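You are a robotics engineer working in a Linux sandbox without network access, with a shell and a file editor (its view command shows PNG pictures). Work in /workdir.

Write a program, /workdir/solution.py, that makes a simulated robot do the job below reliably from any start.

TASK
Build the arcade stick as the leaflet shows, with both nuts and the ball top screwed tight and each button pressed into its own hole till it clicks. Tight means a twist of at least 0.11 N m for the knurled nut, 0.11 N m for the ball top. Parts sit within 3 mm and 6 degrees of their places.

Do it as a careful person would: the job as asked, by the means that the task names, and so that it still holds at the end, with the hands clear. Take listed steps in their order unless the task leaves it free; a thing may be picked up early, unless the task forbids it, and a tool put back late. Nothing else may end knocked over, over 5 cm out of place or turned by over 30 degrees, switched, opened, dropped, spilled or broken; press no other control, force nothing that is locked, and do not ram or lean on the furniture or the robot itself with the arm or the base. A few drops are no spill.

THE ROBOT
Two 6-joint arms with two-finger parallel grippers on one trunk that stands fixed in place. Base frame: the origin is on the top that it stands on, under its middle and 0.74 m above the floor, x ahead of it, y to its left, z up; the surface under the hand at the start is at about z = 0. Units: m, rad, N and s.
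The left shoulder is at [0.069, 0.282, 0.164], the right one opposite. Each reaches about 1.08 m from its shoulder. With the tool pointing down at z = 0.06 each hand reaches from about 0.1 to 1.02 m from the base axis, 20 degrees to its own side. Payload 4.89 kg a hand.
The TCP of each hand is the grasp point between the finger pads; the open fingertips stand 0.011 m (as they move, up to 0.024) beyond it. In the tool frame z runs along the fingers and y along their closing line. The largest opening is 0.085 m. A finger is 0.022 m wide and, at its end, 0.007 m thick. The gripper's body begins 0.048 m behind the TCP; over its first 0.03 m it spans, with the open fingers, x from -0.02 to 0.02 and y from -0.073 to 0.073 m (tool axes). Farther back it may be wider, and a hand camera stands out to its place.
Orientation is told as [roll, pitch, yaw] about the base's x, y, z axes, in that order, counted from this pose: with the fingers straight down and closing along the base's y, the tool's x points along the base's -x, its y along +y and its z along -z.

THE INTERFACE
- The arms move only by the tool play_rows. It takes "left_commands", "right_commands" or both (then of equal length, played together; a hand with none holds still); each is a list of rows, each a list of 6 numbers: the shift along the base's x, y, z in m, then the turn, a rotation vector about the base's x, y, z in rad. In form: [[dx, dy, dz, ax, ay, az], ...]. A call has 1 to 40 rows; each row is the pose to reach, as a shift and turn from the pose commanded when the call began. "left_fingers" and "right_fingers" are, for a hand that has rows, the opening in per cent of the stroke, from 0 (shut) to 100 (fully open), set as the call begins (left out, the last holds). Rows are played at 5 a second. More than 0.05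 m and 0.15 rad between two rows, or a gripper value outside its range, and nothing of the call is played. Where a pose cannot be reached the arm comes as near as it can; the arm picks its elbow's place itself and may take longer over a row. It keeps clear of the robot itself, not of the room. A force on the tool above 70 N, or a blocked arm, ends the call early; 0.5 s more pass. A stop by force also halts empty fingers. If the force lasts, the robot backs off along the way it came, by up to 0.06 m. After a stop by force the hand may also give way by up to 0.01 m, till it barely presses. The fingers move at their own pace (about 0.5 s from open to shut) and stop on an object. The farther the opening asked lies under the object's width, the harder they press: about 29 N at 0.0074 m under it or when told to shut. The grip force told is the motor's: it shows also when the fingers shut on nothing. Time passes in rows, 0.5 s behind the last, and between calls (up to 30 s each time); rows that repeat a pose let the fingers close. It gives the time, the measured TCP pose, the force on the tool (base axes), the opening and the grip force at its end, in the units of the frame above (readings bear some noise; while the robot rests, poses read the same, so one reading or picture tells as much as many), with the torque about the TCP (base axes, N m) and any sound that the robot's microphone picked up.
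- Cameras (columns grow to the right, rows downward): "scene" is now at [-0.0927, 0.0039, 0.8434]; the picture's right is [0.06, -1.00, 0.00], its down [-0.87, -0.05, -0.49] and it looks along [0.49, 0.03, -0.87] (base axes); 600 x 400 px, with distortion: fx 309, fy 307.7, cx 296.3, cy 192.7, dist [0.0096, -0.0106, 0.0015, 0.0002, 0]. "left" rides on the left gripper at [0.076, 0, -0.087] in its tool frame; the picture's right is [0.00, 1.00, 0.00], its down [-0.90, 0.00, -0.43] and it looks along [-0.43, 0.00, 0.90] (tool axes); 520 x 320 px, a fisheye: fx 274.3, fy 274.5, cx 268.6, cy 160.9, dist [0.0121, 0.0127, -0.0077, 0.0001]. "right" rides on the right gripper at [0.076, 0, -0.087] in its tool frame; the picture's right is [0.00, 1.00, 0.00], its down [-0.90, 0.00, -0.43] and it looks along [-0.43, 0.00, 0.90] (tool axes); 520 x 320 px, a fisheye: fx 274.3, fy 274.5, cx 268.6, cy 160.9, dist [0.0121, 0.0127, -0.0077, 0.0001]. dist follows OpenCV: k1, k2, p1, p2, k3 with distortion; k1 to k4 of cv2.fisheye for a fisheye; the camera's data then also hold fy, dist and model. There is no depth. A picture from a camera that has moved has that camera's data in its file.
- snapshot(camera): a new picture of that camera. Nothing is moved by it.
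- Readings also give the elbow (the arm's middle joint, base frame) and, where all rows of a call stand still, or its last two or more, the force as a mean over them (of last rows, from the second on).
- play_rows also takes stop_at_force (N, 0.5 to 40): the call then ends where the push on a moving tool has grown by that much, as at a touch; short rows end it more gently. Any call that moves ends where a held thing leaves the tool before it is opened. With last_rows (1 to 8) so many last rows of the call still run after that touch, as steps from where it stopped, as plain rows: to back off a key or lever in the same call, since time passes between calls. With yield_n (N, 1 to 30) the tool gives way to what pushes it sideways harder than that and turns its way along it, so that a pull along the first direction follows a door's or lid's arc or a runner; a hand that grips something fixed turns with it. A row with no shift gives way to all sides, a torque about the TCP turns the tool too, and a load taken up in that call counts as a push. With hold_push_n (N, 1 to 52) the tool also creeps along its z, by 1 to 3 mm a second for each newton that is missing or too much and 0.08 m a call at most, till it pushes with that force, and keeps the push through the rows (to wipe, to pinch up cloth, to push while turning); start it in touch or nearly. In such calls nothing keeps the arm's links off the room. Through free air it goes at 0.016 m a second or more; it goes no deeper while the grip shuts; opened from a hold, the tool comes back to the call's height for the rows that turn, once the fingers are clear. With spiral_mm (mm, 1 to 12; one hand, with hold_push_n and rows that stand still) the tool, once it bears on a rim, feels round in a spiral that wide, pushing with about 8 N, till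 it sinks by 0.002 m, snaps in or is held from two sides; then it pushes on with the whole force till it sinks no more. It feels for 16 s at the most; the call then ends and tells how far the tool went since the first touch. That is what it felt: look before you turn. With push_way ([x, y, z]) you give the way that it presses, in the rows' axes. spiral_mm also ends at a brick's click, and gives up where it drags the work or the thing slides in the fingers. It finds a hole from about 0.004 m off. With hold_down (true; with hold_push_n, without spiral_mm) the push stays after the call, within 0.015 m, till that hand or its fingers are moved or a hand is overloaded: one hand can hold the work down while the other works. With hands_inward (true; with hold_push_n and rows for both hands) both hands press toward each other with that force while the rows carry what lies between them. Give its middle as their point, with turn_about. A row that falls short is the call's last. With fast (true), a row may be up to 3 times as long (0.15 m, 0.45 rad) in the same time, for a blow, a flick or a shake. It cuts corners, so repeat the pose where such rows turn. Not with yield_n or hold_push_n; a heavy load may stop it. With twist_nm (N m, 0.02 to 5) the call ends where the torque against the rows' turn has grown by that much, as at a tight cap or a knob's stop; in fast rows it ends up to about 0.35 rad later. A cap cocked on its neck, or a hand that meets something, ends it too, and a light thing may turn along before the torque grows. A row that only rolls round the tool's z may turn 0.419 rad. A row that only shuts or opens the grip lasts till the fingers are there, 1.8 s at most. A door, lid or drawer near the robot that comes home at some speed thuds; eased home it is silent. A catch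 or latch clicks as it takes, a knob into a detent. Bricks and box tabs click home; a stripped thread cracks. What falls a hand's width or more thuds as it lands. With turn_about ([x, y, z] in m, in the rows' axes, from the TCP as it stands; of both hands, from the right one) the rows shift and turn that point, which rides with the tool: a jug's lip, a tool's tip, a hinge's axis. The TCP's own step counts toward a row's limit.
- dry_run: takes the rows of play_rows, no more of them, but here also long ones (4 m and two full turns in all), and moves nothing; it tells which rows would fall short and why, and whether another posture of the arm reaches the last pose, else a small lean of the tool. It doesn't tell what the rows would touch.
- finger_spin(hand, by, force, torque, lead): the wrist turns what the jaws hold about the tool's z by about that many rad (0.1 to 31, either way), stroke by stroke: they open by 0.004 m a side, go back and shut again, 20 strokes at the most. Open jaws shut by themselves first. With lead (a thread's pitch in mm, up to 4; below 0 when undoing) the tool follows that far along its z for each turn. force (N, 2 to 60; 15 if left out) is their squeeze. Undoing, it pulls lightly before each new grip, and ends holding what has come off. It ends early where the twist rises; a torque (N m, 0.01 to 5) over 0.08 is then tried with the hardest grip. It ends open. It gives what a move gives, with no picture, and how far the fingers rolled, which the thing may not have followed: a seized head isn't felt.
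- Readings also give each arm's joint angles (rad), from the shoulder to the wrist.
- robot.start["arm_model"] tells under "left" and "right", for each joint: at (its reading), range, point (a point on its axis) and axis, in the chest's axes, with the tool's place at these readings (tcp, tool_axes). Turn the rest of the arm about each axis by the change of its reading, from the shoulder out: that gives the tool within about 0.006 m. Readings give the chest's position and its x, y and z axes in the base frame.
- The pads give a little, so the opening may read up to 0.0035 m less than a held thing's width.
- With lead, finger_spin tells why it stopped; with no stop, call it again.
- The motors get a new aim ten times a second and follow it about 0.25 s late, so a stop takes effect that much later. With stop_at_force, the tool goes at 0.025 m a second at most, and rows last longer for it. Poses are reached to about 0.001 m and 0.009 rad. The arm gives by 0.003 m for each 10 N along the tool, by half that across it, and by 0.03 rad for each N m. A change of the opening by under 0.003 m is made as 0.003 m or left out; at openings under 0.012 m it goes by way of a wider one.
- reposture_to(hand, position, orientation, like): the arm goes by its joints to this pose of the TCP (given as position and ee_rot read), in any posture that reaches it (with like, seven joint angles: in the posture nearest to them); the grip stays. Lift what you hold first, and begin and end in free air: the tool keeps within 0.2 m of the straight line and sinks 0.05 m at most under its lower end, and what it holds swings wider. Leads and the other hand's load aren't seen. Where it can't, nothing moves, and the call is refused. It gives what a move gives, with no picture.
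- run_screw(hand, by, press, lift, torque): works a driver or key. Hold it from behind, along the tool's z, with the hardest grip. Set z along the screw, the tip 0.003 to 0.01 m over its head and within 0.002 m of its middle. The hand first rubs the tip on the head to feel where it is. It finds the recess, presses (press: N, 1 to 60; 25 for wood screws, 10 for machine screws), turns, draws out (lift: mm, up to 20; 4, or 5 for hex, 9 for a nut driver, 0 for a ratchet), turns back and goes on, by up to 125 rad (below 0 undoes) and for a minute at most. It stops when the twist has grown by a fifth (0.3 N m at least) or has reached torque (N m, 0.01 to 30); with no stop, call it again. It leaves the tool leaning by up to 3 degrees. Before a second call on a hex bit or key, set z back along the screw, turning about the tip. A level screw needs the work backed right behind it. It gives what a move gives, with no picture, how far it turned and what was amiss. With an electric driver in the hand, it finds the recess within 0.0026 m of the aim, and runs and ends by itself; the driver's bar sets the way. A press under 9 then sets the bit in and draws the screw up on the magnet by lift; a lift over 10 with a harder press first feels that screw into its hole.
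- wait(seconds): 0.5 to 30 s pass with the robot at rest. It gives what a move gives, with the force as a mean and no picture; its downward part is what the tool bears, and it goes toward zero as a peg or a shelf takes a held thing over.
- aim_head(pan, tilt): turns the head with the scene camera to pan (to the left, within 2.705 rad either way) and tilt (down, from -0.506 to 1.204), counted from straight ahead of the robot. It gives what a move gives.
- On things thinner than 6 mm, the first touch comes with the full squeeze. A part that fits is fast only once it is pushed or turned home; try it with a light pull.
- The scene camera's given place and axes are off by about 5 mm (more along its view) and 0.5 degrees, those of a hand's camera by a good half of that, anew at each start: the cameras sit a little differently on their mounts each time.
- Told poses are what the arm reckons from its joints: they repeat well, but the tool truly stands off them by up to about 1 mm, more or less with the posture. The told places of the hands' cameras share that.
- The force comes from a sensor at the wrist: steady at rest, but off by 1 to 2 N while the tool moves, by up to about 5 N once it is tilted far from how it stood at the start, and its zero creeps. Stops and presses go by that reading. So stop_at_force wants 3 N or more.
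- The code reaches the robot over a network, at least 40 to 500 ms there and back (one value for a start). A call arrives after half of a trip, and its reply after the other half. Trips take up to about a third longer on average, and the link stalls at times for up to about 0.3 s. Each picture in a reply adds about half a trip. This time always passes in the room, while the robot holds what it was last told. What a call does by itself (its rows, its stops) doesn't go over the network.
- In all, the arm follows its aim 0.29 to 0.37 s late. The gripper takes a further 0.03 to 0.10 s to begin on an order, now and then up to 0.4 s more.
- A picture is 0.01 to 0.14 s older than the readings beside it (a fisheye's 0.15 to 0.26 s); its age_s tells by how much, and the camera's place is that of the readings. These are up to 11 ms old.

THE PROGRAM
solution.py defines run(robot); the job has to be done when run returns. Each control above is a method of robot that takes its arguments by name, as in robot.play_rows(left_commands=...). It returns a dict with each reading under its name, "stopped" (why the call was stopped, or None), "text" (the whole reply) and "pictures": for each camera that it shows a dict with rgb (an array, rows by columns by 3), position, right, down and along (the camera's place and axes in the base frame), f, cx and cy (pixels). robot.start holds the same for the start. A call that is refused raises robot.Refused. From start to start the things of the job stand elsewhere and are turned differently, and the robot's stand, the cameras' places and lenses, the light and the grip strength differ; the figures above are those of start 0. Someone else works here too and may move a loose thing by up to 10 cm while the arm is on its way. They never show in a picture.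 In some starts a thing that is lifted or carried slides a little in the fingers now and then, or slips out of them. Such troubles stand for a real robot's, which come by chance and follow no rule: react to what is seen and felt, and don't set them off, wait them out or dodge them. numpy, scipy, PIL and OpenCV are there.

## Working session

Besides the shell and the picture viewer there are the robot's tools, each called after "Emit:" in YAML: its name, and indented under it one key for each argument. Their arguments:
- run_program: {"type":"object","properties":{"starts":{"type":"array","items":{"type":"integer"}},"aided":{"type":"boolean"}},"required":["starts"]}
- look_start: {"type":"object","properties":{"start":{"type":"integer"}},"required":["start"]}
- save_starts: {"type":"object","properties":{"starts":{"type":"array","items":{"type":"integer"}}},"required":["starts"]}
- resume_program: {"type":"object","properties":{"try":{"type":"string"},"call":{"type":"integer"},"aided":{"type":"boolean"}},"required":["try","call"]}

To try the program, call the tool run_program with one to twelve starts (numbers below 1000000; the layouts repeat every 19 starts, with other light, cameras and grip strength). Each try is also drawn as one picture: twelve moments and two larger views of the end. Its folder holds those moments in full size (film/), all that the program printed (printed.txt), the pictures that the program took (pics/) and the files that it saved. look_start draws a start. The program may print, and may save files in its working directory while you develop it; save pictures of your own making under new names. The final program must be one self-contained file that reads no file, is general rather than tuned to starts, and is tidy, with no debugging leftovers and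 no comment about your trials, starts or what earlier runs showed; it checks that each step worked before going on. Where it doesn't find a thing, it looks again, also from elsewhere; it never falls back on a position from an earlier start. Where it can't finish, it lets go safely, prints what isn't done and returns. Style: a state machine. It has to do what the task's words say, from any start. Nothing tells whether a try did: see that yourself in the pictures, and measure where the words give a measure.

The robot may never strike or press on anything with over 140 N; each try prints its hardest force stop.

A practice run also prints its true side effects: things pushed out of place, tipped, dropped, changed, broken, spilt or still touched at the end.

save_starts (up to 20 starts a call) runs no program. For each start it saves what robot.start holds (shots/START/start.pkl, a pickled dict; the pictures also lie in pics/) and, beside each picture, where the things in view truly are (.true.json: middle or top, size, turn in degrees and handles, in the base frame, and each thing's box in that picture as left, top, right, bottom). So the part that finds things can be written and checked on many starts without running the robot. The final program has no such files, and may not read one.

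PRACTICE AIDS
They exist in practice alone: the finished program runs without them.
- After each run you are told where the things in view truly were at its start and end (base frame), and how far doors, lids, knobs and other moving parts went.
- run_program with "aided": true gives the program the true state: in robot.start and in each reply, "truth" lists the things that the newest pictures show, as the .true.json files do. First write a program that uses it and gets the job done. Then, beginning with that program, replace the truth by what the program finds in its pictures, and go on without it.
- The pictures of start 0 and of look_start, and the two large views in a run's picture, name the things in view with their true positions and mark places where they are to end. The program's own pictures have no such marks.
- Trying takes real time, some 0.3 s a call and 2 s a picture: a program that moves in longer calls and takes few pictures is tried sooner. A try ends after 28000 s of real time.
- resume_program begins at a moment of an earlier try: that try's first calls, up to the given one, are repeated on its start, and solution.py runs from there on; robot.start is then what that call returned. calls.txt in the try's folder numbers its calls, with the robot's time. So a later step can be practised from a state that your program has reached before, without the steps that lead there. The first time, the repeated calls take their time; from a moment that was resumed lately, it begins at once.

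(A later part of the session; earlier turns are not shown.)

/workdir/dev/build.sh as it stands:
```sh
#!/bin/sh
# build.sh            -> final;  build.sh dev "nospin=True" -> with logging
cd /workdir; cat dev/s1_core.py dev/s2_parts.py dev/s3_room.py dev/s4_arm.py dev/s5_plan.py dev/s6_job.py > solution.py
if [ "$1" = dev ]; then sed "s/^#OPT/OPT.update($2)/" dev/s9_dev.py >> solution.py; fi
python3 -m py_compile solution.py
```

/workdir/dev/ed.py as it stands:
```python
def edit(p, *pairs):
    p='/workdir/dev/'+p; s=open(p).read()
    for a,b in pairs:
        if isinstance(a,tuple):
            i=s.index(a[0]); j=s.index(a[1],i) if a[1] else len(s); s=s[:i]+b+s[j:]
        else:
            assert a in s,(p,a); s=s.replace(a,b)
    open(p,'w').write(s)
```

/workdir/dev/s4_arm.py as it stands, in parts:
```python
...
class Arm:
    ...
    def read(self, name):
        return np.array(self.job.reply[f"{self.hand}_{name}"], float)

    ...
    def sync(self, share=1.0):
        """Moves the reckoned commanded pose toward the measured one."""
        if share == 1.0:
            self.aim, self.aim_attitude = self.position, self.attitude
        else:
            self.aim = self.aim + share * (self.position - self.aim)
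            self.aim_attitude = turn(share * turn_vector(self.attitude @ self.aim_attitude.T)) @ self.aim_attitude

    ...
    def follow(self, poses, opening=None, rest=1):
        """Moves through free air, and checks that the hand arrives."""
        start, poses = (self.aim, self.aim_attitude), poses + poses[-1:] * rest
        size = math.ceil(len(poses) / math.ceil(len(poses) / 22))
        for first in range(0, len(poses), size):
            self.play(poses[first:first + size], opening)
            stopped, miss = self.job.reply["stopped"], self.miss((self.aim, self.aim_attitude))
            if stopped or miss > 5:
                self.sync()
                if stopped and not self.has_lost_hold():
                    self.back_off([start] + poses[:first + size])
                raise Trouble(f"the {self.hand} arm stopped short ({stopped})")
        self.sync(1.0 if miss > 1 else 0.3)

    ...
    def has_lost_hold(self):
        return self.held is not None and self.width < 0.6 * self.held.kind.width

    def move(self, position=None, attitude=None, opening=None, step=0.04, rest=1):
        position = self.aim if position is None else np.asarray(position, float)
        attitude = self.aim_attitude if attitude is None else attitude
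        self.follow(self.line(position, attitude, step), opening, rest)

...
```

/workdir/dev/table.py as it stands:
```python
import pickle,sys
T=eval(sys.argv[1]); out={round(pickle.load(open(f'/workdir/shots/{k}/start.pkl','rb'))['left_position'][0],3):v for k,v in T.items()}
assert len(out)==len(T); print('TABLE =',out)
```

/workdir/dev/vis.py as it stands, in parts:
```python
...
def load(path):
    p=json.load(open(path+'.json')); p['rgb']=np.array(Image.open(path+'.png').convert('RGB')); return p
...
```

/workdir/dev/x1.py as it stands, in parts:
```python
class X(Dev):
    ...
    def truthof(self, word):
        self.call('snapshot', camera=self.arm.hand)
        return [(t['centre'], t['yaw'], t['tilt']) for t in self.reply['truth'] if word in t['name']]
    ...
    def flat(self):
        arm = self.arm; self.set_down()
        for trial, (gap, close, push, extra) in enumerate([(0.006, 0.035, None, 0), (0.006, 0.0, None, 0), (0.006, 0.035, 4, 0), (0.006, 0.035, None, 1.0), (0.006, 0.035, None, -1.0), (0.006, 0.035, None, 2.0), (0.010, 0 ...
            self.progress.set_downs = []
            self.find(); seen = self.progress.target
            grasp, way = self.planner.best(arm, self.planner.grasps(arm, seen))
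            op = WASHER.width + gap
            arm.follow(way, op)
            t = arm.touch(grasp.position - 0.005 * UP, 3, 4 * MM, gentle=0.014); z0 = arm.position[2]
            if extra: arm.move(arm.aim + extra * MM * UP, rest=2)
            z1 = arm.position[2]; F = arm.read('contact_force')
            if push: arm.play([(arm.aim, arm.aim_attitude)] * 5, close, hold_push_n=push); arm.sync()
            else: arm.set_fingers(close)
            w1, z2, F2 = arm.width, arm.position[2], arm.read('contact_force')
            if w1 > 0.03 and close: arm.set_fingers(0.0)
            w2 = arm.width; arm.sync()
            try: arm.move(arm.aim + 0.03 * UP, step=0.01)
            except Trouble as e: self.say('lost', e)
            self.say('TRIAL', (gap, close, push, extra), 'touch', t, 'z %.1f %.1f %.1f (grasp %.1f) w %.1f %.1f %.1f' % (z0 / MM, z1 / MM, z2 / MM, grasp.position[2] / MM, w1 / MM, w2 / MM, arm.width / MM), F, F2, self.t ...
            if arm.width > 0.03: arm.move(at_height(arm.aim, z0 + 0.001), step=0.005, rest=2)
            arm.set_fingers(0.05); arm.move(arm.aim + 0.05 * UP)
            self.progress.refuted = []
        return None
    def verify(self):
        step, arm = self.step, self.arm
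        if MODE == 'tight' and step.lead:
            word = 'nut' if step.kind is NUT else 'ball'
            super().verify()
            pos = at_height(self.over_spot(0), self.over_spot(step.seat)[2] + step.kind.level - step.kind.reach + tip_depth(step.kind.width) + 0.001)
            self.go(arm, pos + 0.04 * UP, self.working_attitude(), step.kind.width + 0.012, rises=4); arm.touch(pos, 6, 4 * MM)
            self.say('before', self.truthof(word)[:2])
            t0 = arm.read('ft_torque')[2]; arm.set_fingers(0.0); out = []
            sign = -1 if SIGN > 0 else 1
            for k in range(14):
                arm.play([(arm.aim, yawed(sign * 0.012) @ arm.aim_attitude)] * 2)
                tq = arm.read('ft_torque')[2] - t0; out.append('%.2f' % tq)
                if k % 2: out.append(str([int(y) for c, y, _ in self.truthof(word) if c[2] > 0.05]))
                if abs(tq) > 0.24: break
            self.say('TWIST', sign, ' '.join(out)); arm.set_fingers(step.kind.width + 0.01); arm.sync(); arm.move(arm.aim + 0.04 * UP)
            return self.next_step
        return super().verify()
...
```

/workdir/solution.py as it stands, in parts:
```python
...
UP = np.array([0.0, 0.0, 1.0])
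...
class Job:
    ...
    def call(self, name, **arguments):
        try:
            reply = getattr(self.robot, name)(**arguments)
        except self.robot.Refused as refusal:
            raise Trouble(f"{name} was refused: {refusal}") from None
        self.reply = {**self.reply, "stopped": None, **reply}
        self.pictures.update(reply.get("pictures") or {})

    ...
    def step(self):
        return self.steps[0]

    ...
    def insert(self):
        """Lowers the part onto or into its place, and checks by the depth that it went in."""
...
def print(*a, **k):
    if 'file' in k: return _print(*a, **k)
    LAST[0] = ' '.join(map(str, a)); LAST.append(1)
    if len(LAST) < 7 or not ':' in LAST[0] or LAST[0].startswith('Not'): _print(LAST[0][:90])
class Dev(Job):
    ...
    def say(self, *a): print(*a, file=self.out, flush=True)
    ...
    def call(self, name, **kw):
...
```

Emit:
run_program:
  starts: [0,1,7,8]
  aided: true

```text
start 0: the program ran to its end; ended at 558 s after 457 calls; force stops 1, the hardest at 70 N; side effects: none; picture: runs/014_start0/film.png
truly, at the start (base frame, m): arcade stick case middle [0.363, 0.0, 0.034], turned -91.0 degrees; lever unit middle [0.43, 0.214, 0.041], turned 72.0 degrees; shaft cover middle [0.285, 0.328, 0.02], turned -167.0 degrees; dust washer middle [0.376, 0.3, 0.018], turned -91.0 degrees; knurled nut middle [0.25, 0.185, 0.012], turned -116.0 degrees; knurled nut middle [0.25, 0.257, 0.012], turned -145.0 degrees; ball top middle [0.435, 0.313, 0.021], turned -19.0 degrees; small start button middle [0.489, 0.035, 0.019], turned -68.0 degrees; green arcade button middle [0.464, -0.312, 0.019], turned 59.0 degrees; yellow arcade button middle [0.36, -0.185, 0.019], turned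 -91.0 degrees; red arcade button middle [0.249, -0.235, 0.019], turned 115.0 degrees; white arcade button middle [0.241, -0.301, 0.019], turned 163.0 degrees; blue arcade button middle [0.285, -0.184, 0.019], turned -91.0 degrees; orange arcade button middle [0.39, -0.31, 0.019], turned 143.0 degrees; arcade stick leaflet middle [0.625, 0.0, 0.133], turned -90.0 degrees; microfibre cloth middle [0.453, 0.472, 0.019], its own corners [[0.443, 0.539, 0.001], [0.343, 0.473, 0.01], [0.379, 0.451, 0.049], [0.596, 0.472, 0.001]], 28% lying open
truly, at the end (base frame, m): arcade stick case middle [0.363, 0.0, 0.034], turned -91.0 degrees; lever unit middle [0.43, 0.214, 0.041], turned 72.0 degrees; shaft cover middle [0.285, 0.328, 0.02], turned -167.0 degrees; dust washer middle [0.326, 0.253, 0.006], turned -100.0 degrees; knurled nut middle [0.25, 0.185, 0.012], turned -116.0 degrees; knurled nut middle [0.25, 0.257, 0.012], turned -145.0 degrees; ball top middle [0.435, 0.313, 0.021], turned -19.0 degrees; small start button middle [0.489, 0.035, 0.019], turned -68.0 degrees; green arcade button middle [0.464, -0.312, 0.019], turned 59.0 degrees; yellow arcade button middle [0.36, -0.185, 0.019], turned -91.0 degrees; red arcade button middle [0.249, -0.235, 0.019], turned 115.0 degrees; white arcade button middle [0.241, -0.301, 0.019], turned 163.0 degrees; blue arcade button middle [0.285, -0.184, 0.019], turned -91.0 degrees; orange arcade button middle [0.39, -0.31, 0.019], turned 143.0 degrees; microfibre cloth middle [0.453, 0.472, 0.019], its own corners [[0.443, 0.539, 0.001], [0.343, 0.473, 0.01], [0.379, 0.451, 0.049], [0.596, 0.472, 0.001]], 28% lying open; grey job tray middle [0.363, 0.0, 0.011], turned -91.0 degrees
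flat: no way for the left arm
search: the dust washer is nowhere to be seen
search: the dust washer is nowhere to be seen
search: the dust washer is nowhere to be seen
Not done: dust washer

start 1: the program ran to its end; ended at 521 s after 425 calls; force stops 1, the hardest at 70 N; side effects: none; picture: runs/014_start1/film.png
truly, at the start (base frame, m): arcade stick case middle [0.37, 0.05, 0.034], turned -90.0 degrees; lever unit middle [0.42, 0.25, 0.041], turned -90.0 degrees; dust washer middle [0.38, 0.35, 0.018], turned -90.0 degrees; knurled nut middle [0.271, 0.26, 0.012], turned 93.0 degrees; knurled nut middle [0.244, 0.353, 0.012], turned -91.0 degrees; ball top middle [0.487, 0.369, 0.021], turned -14.0 degrees; small start button middle [0.493, -0.05, 0.019], turned 59.0 degrees; green arcade button middle [0.42, -0.291, 0.019], turned -146.0 degrees; yellow arcade button middle [0.37, -0.135, 0.019], turned -90.0 degrees; red arcade button middle [0.295, -0.199, 0.019], turned -90.0 degrees; white arcade button middle [0.122, -0.255, 0.014], turned -104.0 degrees; blue arcade button middle [0.26, -0.134, 0.019], turned 89.0 degrees; orange arcade button middle [0.48, -0.254, 0.019], turned -170.0 degrees; arcade stick leaflet middle [0.625, 0.05, 0.133], turned -90.0 degrees; microfibre cloth middle [0.453, 0.522, 0.019], its own corners [[0.443, 0.589, 0.001], [0.343, 0.523, 0.01], [0.379, 0.501, 0.049], [0.596, 0.522, 0.001]], 28% lying open; grey job tray middle [0.37, 0.05, 0.011], turned -90.0 degrees
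truly, at the end (base frame, m): arcade stick case middle [0.37, 0.05, 0.034], turned -90.0 degrees; lever unit middle [0.42, 0.25, 0.041], turned -90.0 degrees; shaft cover middle [0.222, 0.437, 0.015], turned 95.0 degrees; dust washer middle [0.321, 0.298, 0.006], turned -100.0 degrees; knurled nut middle [0.271, 0.26, 0.012], turned 93.0 degrees; knurled nut middle [0.244, 0.353, 0.012], turned -91.0 degrees; ball top middle [0.487, 0.369, 0.021], turned -14.0 degrees; small start button middle [0.493, -0.05, 0.019], turned 59.0 degrees; green arcade button middle [0.42, -0.291, 0.019], turned -146.0 degrees; yellow arcade button middle [0.37, -0.135, 0.019], turned -90.0 degrees; red arcade button middle [0.295, -0.199, 0.019], turned -90.0 degrees; white arcade button middle [0.122, -0.255, 0.014], turned -104.0 degrees; blue arcade button middle [0.26, -0.134, 0.019], turned 89.0 degrees; orange arcade button middle [0.48, -0.254, 0.019], turned -170.0 degrees; microfibre cloth middle [0.453, 0.522, 0.019], its own corners [[0.443, 0.589, 0.001], [0.343, 0.523, 0.01], [0.379, 0.501, 0.049], [0.596, 0.522, 0.001]], 28% lying open; grey job tray middle [0.37, 0.05, 0.011], turned -90.0 degrees
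flat: no way for the left arm
search: the dust washer is nowhere to be seen
search: the dust washer is nowhere to be seen
search: the dust washer is nowhere to be seen
Not done: dust washer

start 7: the program ran to its end; ended at 633 s after 205 calls; force stops 0; side effects: none; picture: runs/014_start7/film.png
truly, at the start (base frame, m): arcade stick case middle [0.37, 0.0, 0.034], turned -90.0 degrees; lever unit middle [0.469, 0.218, 0.041], turned 176.0 degrees; shaft cover middle [0.262, 0.296, 0.02], turned 123.0 degrees; dust washer middle [0.38, 0.3, 0.018], turned -90.0 degrees; knurled nut middle [0.164, 0.196, 0.007], turned -105.0 degrees; knurled nut middle [0.309, 0.224, 0.012], turned -76.0 degrees; ball top middle [0.478, 0.341, 0.021], turned 23.0 degrees; small start button middle [0.485, -0.19, 0.019], turned -114.0 degrees; green arcade button middle [0.343, -0.34, 0.019], turned -84.0 degrees; yellow arcade button middle [0.498, -0.099, 0.019], turned 0.0 degrees; red arcade button middle [0.269, -0.247, 0.019], turned -169.0 degrees; white arcade button middle [0.204, -0.385, 0.014], turned 67.0 degrees; blue arcade button middle [0.295, -0.185, 0.019], turned -90.0 degrees; orange arcade button middle [0.415, -0.282, 0.019], turned -39.0 degrees; arcade stick leaflet middle [0.625, 0.0, 0.133], turned -90.0 degrees; grey job tray middle [0.37, 0.0, 0.011], turned -90.0 degrees
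truly, at the end (base frame, m): arcade stick case middle [0.369, 0.0, 0.034], turned -90.0 degrees; lever unit middle [0.36, 0.062, 0.059], turned 91.0 degrees; shaft cover middle [0.262, 0.296, 0.02], turned 123.0 degrees; dust washer middle [0.38, 0.3, 0.018], turned -90.0 degrees; knurled nut middle [0.164, 0.196, 0.007], turned -105.0 degrees; knurled nut middle [0.32, 0.062, 0.062], turned -82.0 degrees; ball top middle [0.36, 0.062, 0.104], turned 5.0 degrees; small start button middle [0.485, -0.19, 0.019], turned -114.0 degrees; green arcade button middle [0.343, -0.34, 0.019], turned -84.0 degrees; yellow arcade button middle [0.498, -0.099, 0.019], turned 0.0 degrees; red arcade button middle [0.269, -0.247, 0.019], turned -169.0 degrees; white arcade button middle [0.204, -0.385, 0.014], turned 67.0 degrees; blue arcade button middle [0.295, -0.185, 0.019], turned -90.0 degrees; orange arcade button middle [0.415, -0.282, 0.019], turned -39.0 degrees; microfibre cloth middle [0.453, 0.472, 0.019], its own corners [[0.443, 0.539, 0.001], [0.343, 0.473, 0.01], [0.379, 0.451, 0.049], [0.596, 0.472, 0.001]], 28% lying open; grey job tray middle [0.37, 0.0, 0.011], turned -90.0 degrees
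The arcade stick is built.

start 8: the program ran to its end; ended at 733 s after 247 calls; force stops 0; side effects: none; picture: runs/014_start8/film.png
truly, at the start (base frame, m): arcade stick case middle [0.32, -0.05, 0.034], turned -90.0 degrees; lever unit middle [0.323, 0.167, 0.041], turned 0.0 degrees; shaft cover middle [0.16, 0.297, 0.015], turned -144.0 degrees; dust washer middle [0.33, 0.25, 0.018], turned -90.0 degrees; knurled nut middle [0.25, 0.135, 0.012], turned -90.0 degrees; knurled nut middle [0.267, 0.292, 0.012], turned 180.0 degrees; ball top middle [0.44, 0.274, 0.021], turned -27.0 degrees; small start button middle [0.412, -0.27, 0.019], turned 100.0 degrees; green arcade button middle [0.413, -0.32, 0.019], turned -84.0 degrees; yellow arcade button middle [0.412, -0.216, 0.019], turned 173.0 degrees; red arcade button middle [0.245, -0.299, 0.019], turned -90.0 degrees; white arcade button middle [0.245, -0.363, 0.019], turned -90.0 degrees; blue arcade button middle [0.214, -0.24, 0.019], turned 160.0 degrees; orange arcade button middle [0.343, -0.332, 0.019], turned -72.0 degrees; arcade stick leaflet middle [0.575, -0.05, 0.133], turned -90.0 degrees; microfibre cloth middle [0.403, 0.422, 0.019], its own corners [[0.393, 0.489, 0.001], [0.293, 0.423, 0.01], [0.329, 0.401, 0.049], [0.546, 0.422, 0.001]], 28% lying open
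truly, at the end (base frame, m): arcade stick case middle [0.319, -0.05, 0.034], turned -90.0 degrees; lever unit middle [0.31, 0.012, 0.059], turned 90.0 degrees; shaft cover middle [0.16, 0.297, 0.015], turned -144.0 degrees; dust washer middle [0.33, 0.25, 0.018], turned -90.0 degrees; knurled nut middle [0.25, 0.135, 0.012], turned -90.0 degrees; knurled nut middle [0.271, 0.012, 0.062], turned 84.0 degrees; ball top middle [0.31, 0.012, 0.104], turned -20.0 degrees; small start button middle [0.412, -0.27, 0.019], turned 100.0 degrees; green arcade button middle [0.413, -0.32, 0.019], turned -84.0 degrees; yellow arcade button middle [0.412, -0.216, 0.019], turned 173.0 degrees; red arcade button middle [0.245, -0.299, 0.019], turned -90.0 degrees; white arcade button middle [0.245, -0.363, 0.019], turned -90.0 degrees; blue arcade button middle [0.214, -0.24, 0.019], turned 161.0 degrees; orange arcade button middle [0.343, -0.332, 0.019], turned -72.0 degrees; microfibre cloth middle [0.403, 0.422, 0.019], its own corners [[0.393, 0.489, 0.001], [0.293, 0.423, 0.01], [0.329, 0.401, 0.049], [0.546, 0.422, 0.001]], 28% lying open; grey job tray middle [0.32, -0.05, 0.011], turned -90.0 degrees
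The arcade stick is built.
```

```bash
cd /workdir; grep -h "TWIST\|before\|verify" runs/014_start[78]/log.txt | cut -c1-260; for r in 0 1; do sed -n '5,40p' runs/014_start$r/log.txt | cut -c1-230 | head -22; done
```

```text
87 t150 p23 c0 verify judge lever unit [361.4  61.6  55.5] ax [  0   0 100] s0.70 err [ 0.4 -0.4  0.8] tilt 0 off [-0.4 -0.4  0. ] turned 0
before [([0.164, 0.196, 0.007], -105.0, 0), ([0.321, 0.062, 0.062], -77.0, 0)]
TWIST -1 0.18 0.15 [-78] 0.15 0.18 [-78] 0.19 0.08 [-79] 0.06 0.09 [-80] 0.21 0.11 [-81] 0.13 0.11 [-81] 0.19 0.08 [-82]
145 t384 p36 c0 verify next_step knurled nut [321.1  62.4  61.5] ax [  0   0 100] s0.79 err [ 0.1  0.4 -0.5] tilt 0 off [ 0.1  0.2 -0.2] turned 38
before [([0.36, 0.062, 0.104], 10.0, 0)]
TWIST -1 0.19 0.19 [10] 0.18 0.19 [8] 0.18 0.18 [7] 0.19 0.17 [6] 0.24
203 t629 p48 c0 verify next_step ball top [359.5  62.3 103.5] ax [  0   0 100] s0.96 err [-0.5  0.3  0.7] tilt 0 off [-0.   0.3  0.3] turned 37
95 t175 p26 c0 verify judge lever unit [311.2  11.4  55.5] ax [  0   0 100] s0.57 err [-0.8 -0.6  0.8] tilt 0 off [-0.2 -0.1  0. ] turned 0
before [([0.25, 0.135, 0.012], -90.0, 0), ([0.271, 0.012, 0.062], 78.0, 0)]
TWIST 1 -0.08 -0.11 [79] -0.09 -0.11 [79] -0.08 -0.06 [80] -0.09 -0.05 [81] -0.11 -0.07 [82] -0.05 -0.07 [83] -0.07 -0.09 [84]
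179 t462 p43 c0 verify next_step knurled nut [271.   11.7  62.3] ax [  0   0 100] s0.76 err [-0.  -0.3  0.3] tilt 0 off [0.2 0.2 0.6] turned 37
before [([0.31, 0.012, 0.104], -30.0, 0)]
TWIST 1 -0.19 -0.17 [-29] -0.18 -0.17 [-27] -0.16 -0.15 [-26] -0.15 -0.15 [-25] -0.13 -0.12 [-23] -0.12 -0.11 [-22] -0.11 -0.10 [-20]
245 t729 p58 c0 verify next_step ball top [309.9  12.2 103.8] ax [  0   0 100] s0.95 err [-0.1  0.2  1. ] tilt 0 off [0.2 0.2 0.6] turned 37
68 t94 p21 c1 find dust washer [375.2 300.4  18. ] ax [  0   0 100] s0.93 err [-0.8  0.4  0. ] tilt 0
74 t106 p21 c1 pick w 38.4 tilt 0 held [  0.1   0.  -18.8]
74 t106 p21 c0 carry w 38.4 dx 0.4 dust washer [  0.6  -0.  -18.8] ax [  0   0 100] s0.06 err [-1.6  0.4 -0.3] tilt 0
    row 24 (left hand): touch z 27.1 w 43.7 F [-0.2  0.1  0.4]
    row 1 (left hand): the force on the tool passed its limit at 70 N (the readings are from after the stop) z 29.4 w 35.6 F [-0.5 -0.5  4.5]
    row 3 (left hand): the held thing left the tool z 50.9 w 0.0 F [-0.4  0.4 -0.3]
lost the left arm stopped short (stopped in row 3 (left hand): the held thing left the tool; the commanded pose is now the measured one)
TRIAL (0.006, 0.035, None, 0) touch True z 27.1 27.1 29.4 (grasp 28.5) w 35.6 0.0 0.0 [-0.2  0.1  0.4] [-0.5 -0.5  4.5] [([0.326, 0.253, 0.006], -100.0, 0)] [325.5 253.8  31.7]
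103 p26 refuted dust washer [326.1 253.6   6.2] ax [  0   0 100] s0.86 err [0.1 0.6 0.2] tilt 0
103 t143 p26 c3 flat TROUBLE  no way for the left arm
218 p62 refuted dust washer [496.1  33.7   6.2] ax [  0   0 100] s0.39 err [ 170.1 -219.3    0.2] tilt 0
218 t274 p62 c0 search TROUBLE  the dust washer is nowhere to be seen
221 p62 refuted dust washer [325.5 253.1   6.2] ax [  0   0 100] s0.98 err [-0.5  0.1  0.2] tilt 0
336 p98 refuted dust washer [497.   33.8   6.2] ax [  0   0 100] s0.37 err [ 171.  -219.2    0.2] tilt 0
336 t413 p98 c0 search TROUBLE  the dust washer is nowhere to be seen
339 p98 refuted dust washer [325.5 253.    6.2] ax [  0   0 100] s0.98 err [-0.5  0.   0.2] tilt 0
454 p134 refuted dust washer [496.1  33.8   6.2] ax [  0   0 100] s0.38 err [ 170.1 -219.2    0.2] tilt 0
454 t552 p134 c0 search TROUBLE  the dust washer is nowhere to be seen
457 t558 p134 c0 finish 
68 t94 p21 c1 find dust washer [380.1 350.   18. ] ax [  0   0 100] s0.80 err [0.1 0.  0. ] tilt 0
74 t106 p21 c1 pick w 38.4 tilt 0 held [ -0.4   0.  -18.6]
74 t106 p21 c0 carry w 38.4 dx -3.2 dust washer [ -3.6  -0.  -18.6] ax [  0   0 100] s0.05 err [-0.6 -0.2  0.4] tilt 0
    row 24 (left hand): touch z 26.8 w 43.6 F [0.7 0.2 1. ]
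    row 2 (left hand): the held thing left the tool z 30.6 w 0.0 F [-1.1  0.3 10.9]
    row 3 (left hand): the held thing left the tool z 53.3 w 0.0 F [0.4 0.3 0. ]
lost the left arm stopped short (stopped in row 3 (left hand): the held thing left the tool; the commanded pose is now the measured one)
TRIAL (0.006, 0.035, None, 0) touch True z 26.8 26.8 29.7 (grasp 28.5) w 35.2 0.0 0.0 [0.7 0.2 1. ] [-1.7  0.5 10.2] [([0.321, 0.298, 0.006], -100.0, 0)] [321.2 298.   30.8]
    row 24 (left hand): touch z 26.9 w 43.6 F [0.2 0.4 0.9]
    row 1 (left hand): the force on the tool passed its limit at 70 N (the readings are from after the stop) z 31.0 w 0.0 F [0.3 1.8 5.6]
    row 2 (left hand): the held thing left the tool z 49.0 w 0.0 F [ 0.1  0.5 -0.7]
lost the left arm stopped short (stopped in row 2 (left hand): the held thing left the tool; the commanded pose is now the measured one)
TRIAL (0.006, 0.0, None, 0) touch True z 26.9 26.9 31.0 (grasp 28.5) w 0.0 0.0 0.0 [0.2 0.4 0.9] [0.3 1.8 5.6] [([0.321, 0.298, 0.006], -100.0, 0)] [325.4 298.6  31.8]
122 p30 refuted dust washer [320.8 298.4   6.2] ax [  0   0 100] s0.82 err [-0.2  0.4  0.2] tilt 0
122 t166 p30 c5 flat TROUBLE  no way for the left arm
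221 t279 p62 c0 search TROUBLE  the dust washer is nowhere to be seen
223 p62 refuted dust washer [321.2 297.5   6.2] ax [  0   0 100] s0.96 err [ 0.2 -0.5  0.2] tilt 0
322 t397 p94 c0 search TROUBLE  the dust washer is nowhere to be seen
324 p94 refuted dust washer [321.3 297.7   6.2] ax [  0   0 100] s0.96 err [ 0.3 -0.3  0.2] tilt 0
423 t516 p126 c0 search TROUBLE  the dust washer is nowhere to be seen
425 t521 p126 c0 finish 
```

```bash
cd /workdir
cat > /tmp/e.py <<'EOF'
import sys; sys.path.insert(0,'/workdir/dev')
from ed import edit
edit('s4_arm.py', ("if stopped and not self.has_lost_hold():", 'if stopped and "held thing" not in stopped:'))
edit('x1.py', (("        for trial, (gap", "            self.progress.set_downs = []"), "        for trial, (gap, close, push, extra) in enumerate(SIGN):\n"),
 (("            if w1 > 0.03 and close:", "            w2 = arm.width"), "            G = arm.read('grip_force')\n"),
 ("F, F2, self.truthof", "F, F2, G, arm.read('grip_force'), self.truthof"),
 (("            self.say('before'", "            return self.next_step"), '''            for tq in (0.2, 0.25, 0.3, 0.36, 0.45):
                self.call('finger_spin', hand=arm.hand, by=6, lead=step.lead, torque=tq); arm.sync()
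                self.say('SPIN', tq, self.reply['fingers rolled'], self.truthof(word)[:2], self.truthof('case'))
            arm.move(arm.aim + 0.04 * UP)
'''))
EOF
python3 /tmp/e.py; dev/build.sh dev ""; cat dev/x1.py >> solution.py; python3 dev/table.py "{0:('washer',[(.006,c,None,0) for c in (.0382,.0378,.0374,.037,.0366,.0362)],[4]),1:('washer',[(.006,c,None,-3) for c in (.0382,.0378,.0374,.037,.0366,.0362)],[4]),2:('washer',[(.005,c,p,0) for c,p in ((.0378,5),(.037,5),(.036,5),(.037,15),(.036,15),(.034,15))],[4]),7:('tight',1,[0,1,5])}" >> solution.py; python3 -m py_compile solution.py; python3 -c "
import json;print([t for t in json.load(open('/workdir/shots/0/pics/000_scene.true.json')) if 'washer' in str(t)])" 2>&1 | cut -c1-400
```

```text
[]
```

Emit:
run_program:
  starts: [0,1,2,7]
  aided: true

```text
start 0: the program ran to its end; ended at 261 s after 195 calls; force stops 1, the hardest at 70 N; side effects: none; picture: runs/015_start0/film.png
truly, at the start (base frame, m): arcade stick case middle [0.363, 0.0, 0.034], turned -91.0 degrees; lever unit middle [0.43, 0.214, 0.041], turned 72.0 degrees; shaft cover middle [0.285, 0.328, 0.02], turned -167.0 degrees; dust washer middle [0.376, 0.3, 0.018], turned -91.0 degrees; knurled nut middle [0.25, 0.185, 0.012], turned -116.0 degrees; knurled nut middle [0.25, 0.257, 0.012], turned -145.0 degrees; ball top middle [0.435, 0.313, 0.021], turned -19.0 degrees; small start button middle [0.489, 0.035, 0.019], turned -68.0 degrees; green arcade button middle [0.464, -0.312, 0.019], turned 59.0 degrees; yellow arcade button middle [0.36, -0.185, 0.019], turned -91.0 degrees; red arcade button middle [0.249, -0.235, 0.019], turned 115.0 degrees; white arcade button middle [0.241, -0.301, 0.019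], turned 163.0 degrees; blue arcade button middle [0.285, -0.184, 0.019], turned -91.0 degrees; orange arcade button middle [0.39, -0.31, 0.019], turned 143.0 degrees; arcade stick leaflet middle [0.625, 0.0, 0.133], turned -90.0 degrees; microfibre cloth middle [0.453, 0.472, 0.019], its own corners [[0.443, 0.539, 0.001], [0.343, 0.473, 0.01], [0.379, 0.451, 0.049], [0.596, 0.472, 0.001]], 28% lying open
truly, at the end (base frame, m): arcade stick case middle [0.363, 0.0, 0.034], turned -91.0 degrees; lever unit middle [0.43, 0.214, 0.041], turned 72.0 degrees; shaft cover middle [0.285, 0.328, 0.02], turned -167.0 degrees; dust washer middle [0.314, 0.223, 0.006], turned -113.0 degrees; knurled nut middle [0.25, 0.185, 0.012], turned -116.0 degrees; knurled nut middle [0.25, 0.257, 0.012], turned -145.0 degrees; ball top middle [0.435, 0.313, 0.021], turned -19.0 degrees; small start button middle [0.489, 0.035, 0.019], turned -68.0 degrees; green arcade button middle [0.464, -0.312, 0.019], turned 59.0 degrees; yellow arcade button middle [0.36, -0.185, 0.019], turned -91.0 degrees; red arcade button middle [0.249, -0.235, 0.019], turned 115.0 degrees; white arcade button middle [0.241, -0.301, 0.019], turned 163.0 degrees; blue arcade button middle [0.285, -0.184, 0.019], turned -91.0 degrees; orange arcade button middle [0.39, -0.31, 0.019], turned 143.0 degrees; grey job tray middle [0.363, 0.0, 0.011], turned -91.0 degrees; microfibre cloth middle [0.453, 0.472, 0.019], its own corners [[0.443, 0.539, 0.001], [0.343, 0.473, 0.01], [0.379, 0.451, 0.049], [0.596, 0.472, 0.001]], 28% lying open

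start 1: the program ran to its end; ended at 269 s after 201 calls; force stops 3, the hardest at 70 N; side effects: none; picture: runs/015_start1/film.png
truly, at the start (base frame, m): arcade stick case middle [0.37, 0.05, 0.034], turned -90.0 degrees; lever unit middle [0.42, 0.25, 0.041], turned -90.0 degrees; dust washer middle [0.38, 0.35, 0.018], turned -90.0 degrees; knurled nut middle [0.271, 0.26, 0.012], turned 93.0 degrees; knurled nut middle [0.244, 0.353, 0.012], turned -91.0 degrees; ball top middle [0.487, 0.369, 0.021], turned -14.0 degrees; small start button middle [0.493, -0.05, 0.019], turned 59.0 degrees; green arcade button middle [0.42, -0.291, 0.019], turned -146.0 degrees; yellow arcade button middle [0.37, -0.135, 0.019], turned -90.0 degrees; red arcade button middle [0.295, -0.199, 0.019], turned -90.0 degrees; white arcade button middle [0.122, -0.255, 0.014], turned -104.0 degrees; blue arcade button middle [0.26, -0.134, 0.019], turned 89.0 degrees; orange arcade button middle [0.48, -0.254, 0.019], turned -170.0 degrees; arcade stick leaflet middle [0.625, 0.05, 0.133], turned -90.0 degrees; microfibre cloth middle [0.453, 0.522, 0.019], its own corners [[0.443, 0.589, 0.001], [0.343, 0.523, 0.01], [0.379, 0.501, 0.049], [0.596, 0.522, 0.001]], 28% lying open; grey job tray middle [0.37, 0.05, 0.011], turned -90.0 degrees
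truly, at the end (base frame, m): arcade stick case middle [0.37, 0.05, 0.034], turned -90.0 degrees; lever unit middle [0.42, 0.25, 0.041], turned -90.0 degrees; shaft cover middle [0.222, 0.437, 0.015], turned 95.0 degrees; dust washer middle [0.319, 0.299, 0.006], turned -99.0 degrees; knurled nut middle [0.271, 0.26, 0.012], turned 93.0 degrees; knurled nut middle [0.244, 0.353, 0.012], turned -91.0 degrees; ball top middle [0.487, 0.369, 0.021], turned -14.0 degrees; small start button middle [0.493, -0.05, 0.019], turned 59.0 degrees; green arcade button middle [0.42, -0.291, 0.019], turned -146.0 degrees; yellow arcade button middle [0.37, -0.135, 0.019], turned -90.0 degrees; red arcade button middle [0.295, -0.199, 0.019], turned -90.0 degrees; white arcade button middle [0.122, -0.255, 0.014], turned -104.0 degrees; blue arcade button middle [0.26, -0.134, 0.019], turned 89.0 degrees; orange arcade button middle [0.48, -0.254, 0.019], turned -170.0 degrees; grey job tray middle [0.37, 0.05, 0.011], turned -90.0 degrees; microfibre cloth middle [0.453, 0.522, 0.019], its own corners [[0.443, 0.589, 0.001], [0.343, 0.523, 0.01], [0.379, 0.501, 0.049], [0.596, 0.522, 0.001]], 28% lying open

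start 2: the program ran to its end; ended at 327 s after 195 calls; force stops 0; side effects: none; picture: runs/015_start2/film.png
truly, at the start (base frame, m): arcade stick case middle [0.32, 0.0, 0.034], turned -90.0 degrees; lever unit middle [0.367, 0.175, 0.041], turned 92.0 degrees; shaft cover middle [0.187, 0.243, 0.02], turned 69.0 degrees; dust washer middle [0.33, 0.3, 0.018], turned -90.0 degrees; knurled nut middle [0.218, 0.192, 0.012], turned 23.0 degrees; knurled nut middle [0.27, 0.262, 0.012], turned -99.0 degrees; ball top middle [0.445, 0.298, 0.021], turned 146.0 degrees; small start button middle [0.387, -0.19, 0.019], turned -100.0 degrees; green arcade button middle [0.372, -0.303, 0.019], turned -35.0 degrees; yellow arcade button middle [0.32, -0.185, 0.019], turned -90.0 degrees; red arcade button middle [0.189, -0.256, 0.019], turned -124.0 degrees; white arcade button middle [0.245, -0.389, 0.014], turned 8.0 degrees; blue arcade button middle [0.224, -0.188, 0.019], turned 57.0 degrees; orange arcade button middle [0.444, -0.325, 0.019], turned 63.0 degrees; arcade stick leaflet middle [0.575, 0.0, 0.133], turned -90.0 degrees; microfibre cloth middle [0.403, 0.472, 0.019], its own corners [[0.393, 0.539, 0.001], [0.293, 0.473, 0.01], [0.329, 0.451, 0.049], [0.546, 0.472, 0.001]], 28% lying open
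truly, at the end (base frame, m): arcade stick case middle [0.32, 0.0, 0.034], turned -90.0 degrees; lever unit middle [0.367, 0.175, 0.041], turned 92.0 degrees; shaft cover middle [0.187, 0.243, 0.02], turned 69.0 degrees; dust washer middle [0.375, 0.252, 0.006], turned -100.0 degrees; knurled nut middle [0.218, 0.192, 0.012], turned 23.0 degrees; knurled nut middle [0.27, 0.262, 0.012], turned -99.0 degrees; ball top middle [0.445, 0.298, 0.021], turned 146.0 degrees; small start button middle [0.387, -0.19, 0.019], turned -100.0 degrees; green arcade button middle [0.372, -0.303, 0.019], turned -35.0 degrees; yellow arcade button middle [0.32, -0.185, 0.019], turned -90.0 degrees; red arcade button middle [0.189, -0.256, 0.019], turned -124.0 degrees; white arcade button middle [0.245, -0.389, 0.014], turned 8.0 degrees; blue arcade button middle [0.224, -0.188, 0.019], turned 57.0 degrees; orange arcade button middle [0.444, -0.325, 0.019], turned 63.0 degrees; microfibre cloth middle [0.403, 0.472, 0.019], its own corners [[0.393, 0.539, 0.001], [0.293, 0.473, 0.01], [0.329, 0.451, 0.049], [0.546, 0.472, 0.001]], 28% lying open; grey job tray middle [0.32, 0.0, 0.011], turned -90.0 degrees

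start 7: the program ran to its end; ended at 1756 s after 817 calls; force stops 2, the hardest at 70 N; side effects: none; picture: runs/015_start7/film.png
truly, at the start (base frame, m): arcade stick case middle [0.37, 0.0, 0.034], turned -90.0 degrees; lever unit middle [0.469, 0.218, 0.041], turned 176.0 degrees; shaft cover middle [0.262, 0.296, 0.02], turned 123.0 degrees; dust washer middle [0.38, 0.3, 0.018], turned -90.0 degrees; knurled nut middle [0.164, 0.196, 0.007], turned -105.0 degrees; knurled nut middle [0.309, 0.224, 0.012], turned -76.0 degrees; ball top middle [0.478, 0.341, 0.021], turned 23.0 degrees; small start button middle [0.485, -0.19, 0.019], turned -114.0 degrees; green arcade button middle [0.343, -0.34, 0.019], turned -84.0 degrees; yellow arcade button middle [0.498, -0.099, 0.019], turned 0.0 degrees; red arcade button middle [0.269, -0.247, 0.019], turned -169.0 degrees; white arcade button middle [0.204, -0.385, 0.014], turned 67.0 degrees; blue arcade button middle [0.295, -0.185, 0.019], turned -90.0 degrees; orange arcade button middle [0.415, -0.282, 0.019], turned -39.0 degrees; arcade stick leaflet middle [0.625, 0.0, 0.133], turned -90.0 degrees; grey job tray middle [0.37, 0.0, 0.011], turned -90.0 degrees
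truly, at the end (base frame, m): arcade stick case middle [0.368, 0.001, 0.034], turned -90.0 degrees; lever unit middle [0.36, 0.063, 0.059], turned 90.0 degrees; shaft cover middle [0.262, 0.296, 0.02], turned 123.0 degrees; dust washer middle [0.38, 0.3, 0.018], turned -90.0 degrees; knurled nut middle [0.164, 0.196, 0.007], turned -105.0 degrees; knurled nut middle [0.32, 0.063, 0.062], turned 67.0 degrees; ball top middle [0.477, 0.341, 0.021], turned 24.0 degrees; small start button middle [0.485, -0.19, 0.019], turned -114.0 degrees; green arcade button middle [0.343, -0.341, 0.019], turned -81.0 degrees; yellow arcade button middle [0.498, -0.099, 0.019], turned 0.0 degrees; red arcade button middle [0.289, -0.288, 0.019], turned -22.0 degrees; white arcade button middle [0.204, -0.385, 0.014], turned 67.0 degrees; blue arcade button middle [0.295, -0.185, 0.019], turned -90.0 degrees; orange arcade button middle [0.415, -0.282, 0.019], turned -39.0 degrees; microfibre cloth middle [0.453, 0.472, 0.019], its own corners [[0.443, 0.539, 0.001], [0.343, 0.473, 0.01], [0.379, 0.451, 0.049], [0.596, 0.472, 0.001]], 28% lying open; grey job tray middle [0.37, 0.0, 0.011], turned -90.0 degrees
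pick: what was taken for the ball top is stuck
set_down: the ball top will not stand
set_down: the ball top will not stand
set_down: the ball top will not stand
set_down: the ball top will not stand
Not done: ball top
```

```bash
cd /workdir; grep -h "SPIN\|rolled" runs/015_start7/log.txt | cut -c1-230; for r in 0 1 2; do grep "TRIAL\|limit\|TROUB" runs/015_start$r/log.txt | cut -c1-230 | head -12; done
```

```text
    [] rolled 19.024 z 86.8 w 25.6 F [-0.1  0.8  0.4]
    [] rolled 15.708 z 83.8 w 25.3 F [0.  0.7 0.2]
    ['stopped: the twist at the wrist rose to the torque asked for'] rolled 5.393 z 82.8 w 25.6 F [-0.1  0.9  0.1]
    ['stopped: the twist at the wrist rose to the torque asked for'] rolled 0.0 z 83.8 w 25.0 F [ 0.   0.3 -0.3]
SPIN 0.2 0.0 [([0.164, 0.196, 0.007], -105.0, 0), ([0.321, 0.063, 0.062], 82.0, 0)] [([0.369, 0.001, 0.034], -90.0, 0)]
    ['stopped: the twist at the wrist rose to the torque asked for'] rolled 0.017 z 83.7 w 25.0 F [-0.2  0.9  0.1]
SPIN 0.25 0.017 [([0.164, 0.196, 0.007], -105.0, 0), ([0.321, 0.063, 0.062], 76.0, 0)] [([0.369, 0.001, 0.034], -90.0, 0)]
    [] rolled 6.004 z 82.2 w 24.3 F [-0.1  0.7  0.2]
SPIN 0.3 6.004 [([0.164, 0.196, 0.007], -105.0, 0), ([0.321, 0.063, 0.062], 72.0, 0)] [([0.369, 0.001, 0.034], -90.0, 0)]
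    [] rolled 6.004 z 81.3 w 25.3 F [-0.2  0.6  0. ]
SPIN 0.36 6.004 [([0.164, 0.196, 0.007], -105.0, 0), ([0.32, 0.063, 0.062], 70.0, 0)] [([0.369, 0.001, 0.034], -90.0, 0)]
    [] rolled 6.004 z 80.0 w 25.0 F [0.1 0.7 0.3]
SPIN 0.45 6.004 [([0.164, 0.196, 0.007], -105.0, 0), ([0.32, 0.063, 0.062], 67.0, 0)] [([0.368, 0.001, 0.034], -90.0, 0)]
TRIAL (0.006, 0.0382, None, 0) touch True z 26.9 26.9 27.8 (grasp 28.5) w 38.9 38.9 38.4 [-0.2  0.1  0.8] [-1.4  0.6  3.1] 0.7 0.0 [([0.313, 0.222, 0.006], -115.0, 0)] [311.5 222.4  57.4]
TRIAL (0.006, 0.0378, None, 0) touch True z 27.1 27.1 29.1 (grasp 28.5) w 38.1 38.1 37.5 [0.  0.1 0.9] [-0.9  0.3  5.4] 0.9 0.2 [([0.313, 0.222, 0.006], -114.0, 0)] [312.2 222.1  56.9]
TRIAL (0.006, 0.0374, None, 0) touch True z 27.1 27.1 28.6 (grasp 28.5) w 38.1 38.1 37.5 [-0.2  0.6  0.3] [-1.3  0.9  5.1] 0.8 0.1 [([0.313, 0.222, 0.006], -114.0, 0)] [311.9 222.2  56.9]
    row 1 (left hand): the force on the tool passed its limit at 70 N (the readings are from after the stop) z 29.3 w 37.5 F [-0.8  0.6  5.9]
TRIAL (0.006, 0.037, None, 0) touch True z 27.3 27.3 29.3 (grasp 28.5) w 37.5 37.5 37.5 [-0.3  0.1  0.7] [-0.8  0.6  5.9] 1.1 0.1 [([0.313, 0.222, 0.006], -114.0, 0)] [311.6 222.1  58.7]
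TRIAL (0.006, 0.0366, None, 0) touch True z 27.1 27.1 29.2 (grasp 28.5) w 36.7 36.7 36.4 [-0.1  0.2  0.3] [-1.7  1.   6.5] 1.0 0.1 [([0.313, 0.223, 0.006], -113.0, 0)] [312.  222.8  57.3]
TRIAL (0.006, 0.0362, None, 0) touch True z 27.0 27.0 29.2 (grasp 28.5) w 37.2 37.2 36.7 [-0.6  0.6  0.9] [-1.2  0.5  6.4] 0.6 0.0 [([0.314, 0.223, 0.006], -113.0, 0)] [312.7 222.5  56.5]
    row 4 (left hand): the force on the tool passed its limit at 70 N (the readings are from after the stop) z 27.8 w 38.4 F [2.2 0.7 2.5]
TRIAL (0.006, 0.0382, None, -3) touch True z 27.0 26.9 27.8 (grasp 28.5) w 38.4 38.4 38.0 [-2.4  0.6  9.6] [2.2 0.7 2.5] 0.5 0.1 [([0.319, 0.299, 0.006], -99.0, 0)] [319.9 297.9  57. ]
    row 1 (left hand): the force on the tool passed its limit at 70 N (the readings are from after the stop) z 28.3 w 39.2 F [2.6 0.2 3.5]
TRIAL (0.006, 0.0378, None, -3) touch True z 27.1 27.0 28.3 (grasp 28.5) w 39.2 39.2 38.4 [-2.2  0.6 10. ] [2.6 0.2 3.5] 0.6 0.0 [([0.319, 0.299, 0.006], -100.0, 0)] [319.  298.5  57.7]
TRIAL (0.006, 0.0374, None, -3) touch True z 26.8 26.7 27.8 (grasp 28.5) w 37.6 37.6 36.0 [-1.7  0.8 10.4] [-2.1  0.3 12. ] 4.1 0.0 [([0.319, 0.299, 0.006], -100.0, 0)] [318.2 299.3  53.8]
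TRIAL (0.006, 0.037, None, -3) touch True z 27.1 26.9 29.4 (grasp 28.5) w 35.2 35.2 36.8 [-2.4  0.1 10. ] [-1.6  0.9 16.1] 2.3 0.1 [([0.319, 0.299, 0.006], -99.0, 0)] [318.3 299.2  53.5]
    row 1 (left hand): the force on the tool passed its limit at 70 N (the readings are from after the stop) z 29.6 w 34.8 F [0.  0.9 7.5]
TRIAL (0.006, 0.0366, None, -3) touch True z 27.2 26.9 29.6 (grasp 28.5) w 34.8 34.8 37.6 [-2.4  0.7  9.3] [0.  0.9 7.5] 0.1 0.0 [([0.319, 0.299, 0.006], -99.0, 0)] [318.6 298.4  57.8]
TRIAL (0.006, 0.0362, None, -3) touch True z 26.8 26.7 29.7 (grasp 28.5) w 33.2 33.2 36.4 [-2.   0.6 10.4] [-2.1  1.7 18.4] 6.5 0.0 [([0.319, 0.299, 0.006], -99.0, 0)] [318.7 299.4  51.4]
TRIAL (0.005, 0.0378, 5, 0) touch True z 27.2 27.2 27.7 (grasp 28.5) w 38.5 38.5 38.1 [-0.1 -0.3  1.7] [-0.7 -0.4  4.8] 0.0 0.1 [([0.376, 0.254, 0.006], -101.0, 0)] [375.7 253.9  56.6]
TRIAL (0.005, 0.037, 5, 0) touch True z 27.2 27.2 27.8 (grasp 28.5) w 37.2 37.2 37.2 [0.4 0.  1.2] [-0.6  0.4  4.5] 0.7 0.1 [([0.376, 0.254, 0.006], -100.0, 0)] [375.8 253.3  57. ]
TRIAL (0.005, 0.036, 5, 0) touch True z 27.2 27.2 28.2 (grasp 28.5) w 36.3 36.3 36.3 [-0.1  0.   2. ] [-1.   1.   4.4] 1.0 0.2 [([0.376, 0.253, 0.034], -100.0, 0)] [376.2 253.2  56.5]
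TRIAL (0.005, 0.037, 15, 0) touch True z 27.2 27.2 27.8 (grasp 28.5) w 38.1 38.1 37.2 [-0.2 -0.1  0.8] [-4.6  0.9 16.5] 2.1 0.0 [([0.376, 0.253, 0.006], -100.0, 0)] [375.8 252.7  53. ]
TRIAL (0.005, 0.036, 15, 0) touch True z 27.5 27.5 28.0 (grasp 28.5) w 36.7 36.7 36.3 [-0.2 -0.4  0.7] [-2.3  0.6 13. ] 1.4 0.1 [([0.375, 0.252, 0.006], -100.0, 0)] [375.6 252.4  53.5]
TRIAL (0.005, 0.034, 15, 0) touch True z 27.3 27.3 30.4 (grasp 28.5) w 31.2 31.2 34.3 [-0.2  0.   2. ] [-0.2  0.3 -0.6] 0.2 0.0 [([0.375, 0.252, 0.006], -100.0, 0)] [375.9 252.2  59.8]
```

```bash
cd /workdir; python3 -c "
import pickle
d=pickle.load(open('runs/015_start2/data.pkl','rb'))
seen=set()
for x in d:
    for t in x['truth'] or []:
        if t['name'] not in seen: seen.add(t['name']); print(t['name'],t.get('size'),t.get('yaw'))
"; grep -v "^ " runs/015_start7/log.txt | sed -n '17,40p' | cut -c1-170; grep "limit" runs/015_start7/log.txt | cut -c1-200
```

```text
arcade stick case [0.26, 0.17, 0.057] -90.0
lever unit [0.056, 0.1, 0.073] 92.0
shaft cover [0.012, 0.012, 0.03] 69.0
dust washer [0.037, 0.037, 0.002] -90.0
knurled nut [0.015, 0.015, 0.013] 23.0
ball top [0.035, 0.035, 0.032] 146.0
small start button [0.027, 0.027, 0.028] -100.0
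green arcade button [0.033, 0.033, 0.028] -35.0
yellow arcade button [0.033, 0.033, 0.028] -90.0
red arcade button [0.033, 0.033, 0.028] -124.0
white arcade button [0.033, 0.033, 0.028] 8.0
blue arcade button [0.033, 0.033, 0.028] 57.0
orange arcade button [0.033, 0.033, 0.028] 63.0
grey job tray [0.72, 0.3, 0.022] -90.0
arcade stick leaflet [0.42, 0.193, 0.265] -90.0
microfibre cloth None None
SPIN 0.36 6.004 [([0.164, 0.196, 0.007], -105.0, 0), ([0.32, 0.063, 0.062], 70.0, 0)] [([0.369, 0.001, 0.034], -90.0, 0)]
SPIN 0.45 6.004 [([0.164, 0.196, 0.007], -105.0, 0), ([0.32, 0.063, 0.062], 67.0, 0)] [([0.368, 0.001, 0.034], -90.0, 0)]
137 t488 p38 c0 verify next_step knurled nut [321.7  63.2  61.2] ax [  0   0 100] s0.71 err [ 1.7  0.2 -0.8] tilt 0 off [ 0.1  0.2 -0.4] turned 40
148 t504 p41 c1 find ball top [478.  341.5  20.5] ax [  0   0 100] s0.89 err [-0.   0.5  0.7] tilt 0
154 t517 p41 c0 pick TROUBLE  what was taken for the ball top is stuck
167 t534 p44 c1 find ball top [ 269.5 -246.8   21.7] ax [  0   0 100] s0.54 err [-207.5 -588.8    1.9] tilt 1
173 t548 p44 c0 pick w 32.6 tilt 0 held [ -0.4   0.  -13.8]
187 t577 p48 c0 inspect False ball top [ -0.4   0.  -13.8] ax [  0   0 100] s0.54 err [ -87.9 -342.6  239.9] tilt 1
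194 t591 p49 c1 set_down at [ 381.5 -199.9   24. ] tilt 0
204 t604 p52 c1 find ball top [ 380.2 -200.1   22. ] ax [  0   0 100] s0.54 err [ -96.8 -542.1    2.2] tilt 1
210 t617 p52 c0 pick w 32.6 tilt 0 held [  0.1  -0.  -13.1]
224 t645 p56 c0 inspect False ball top [  0.1  -0.  -13.1] ax [  0   0 100] s0.54 err [ -88.2 -341.   239.8] tilt 1
231 t659 p57 c1 set_down at [ 382.4 -199.8   22.9] tilt 0
241 t671 p60 c1 find ball top [ 384.  -199.1   21.8] ax [  0   0 100] s0.50 err [ -93.  -540.1    2. ] tilt 1
247 t685 p60 c0 pick w 32.6 tilt 0 held [ -0.1   0.  -13.1]
261 t713 p64 c0 inspect False ball top [ -0.1   0.  -13.1] ax [  0   0 100] s0.50 err [ -88.3 -341.6  240.2] tilt 1
268 t727 p65 c1 set_down at [ 412.5 -204.2   22.1] tilt 0
278 t739 p68 c1 find ball top [ 414.  -203.3   21.8] ax [  0   0 100] s0.52 err [ -63.  -544.3    2. ] tilt 1
284 t753 p68 c1 pick w 32.6 tilt 0 held [ -0.2  -0.  -14. ]
298 t780 p72 c0 inspect False ball top [ -0.2  -0.  -14. ] ax [  0   0 100] s0.52 err [ -88.5 -341.1  239.3] tilt 1
305 t795 p73 c1 set_down at [ 412.5 -203.5   22. ] tilt 0
315 t806 p76 c1 find ball top [ 413.  -203.3   21.5] ax [  0   0 100] s0.50 err [ -64.  -544.3    1.7] tilt 1
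321 t820 p76 c0 pick w 32.6 tilt 0 held [  0.1  -0.  -13.6]
335 t848 p80 c0 inspect False ball top [  0.1  -0.  -13.6] ax [  0   0 100] s0.50 err [ -87.7 -341.5  239.8] tilt 1
    row 4 (left hand): the force on the tool passed its limit at 70 N (the readings are from after the stop) z 35.0 w 34.9 F [0.3 0.6 0.9]
    row 2 (left hand): the force on the tool passed its limit at 70 N (the readings are from after the stop) z 34.8 w 34.9 F [0.2 0.7 1.1]
```

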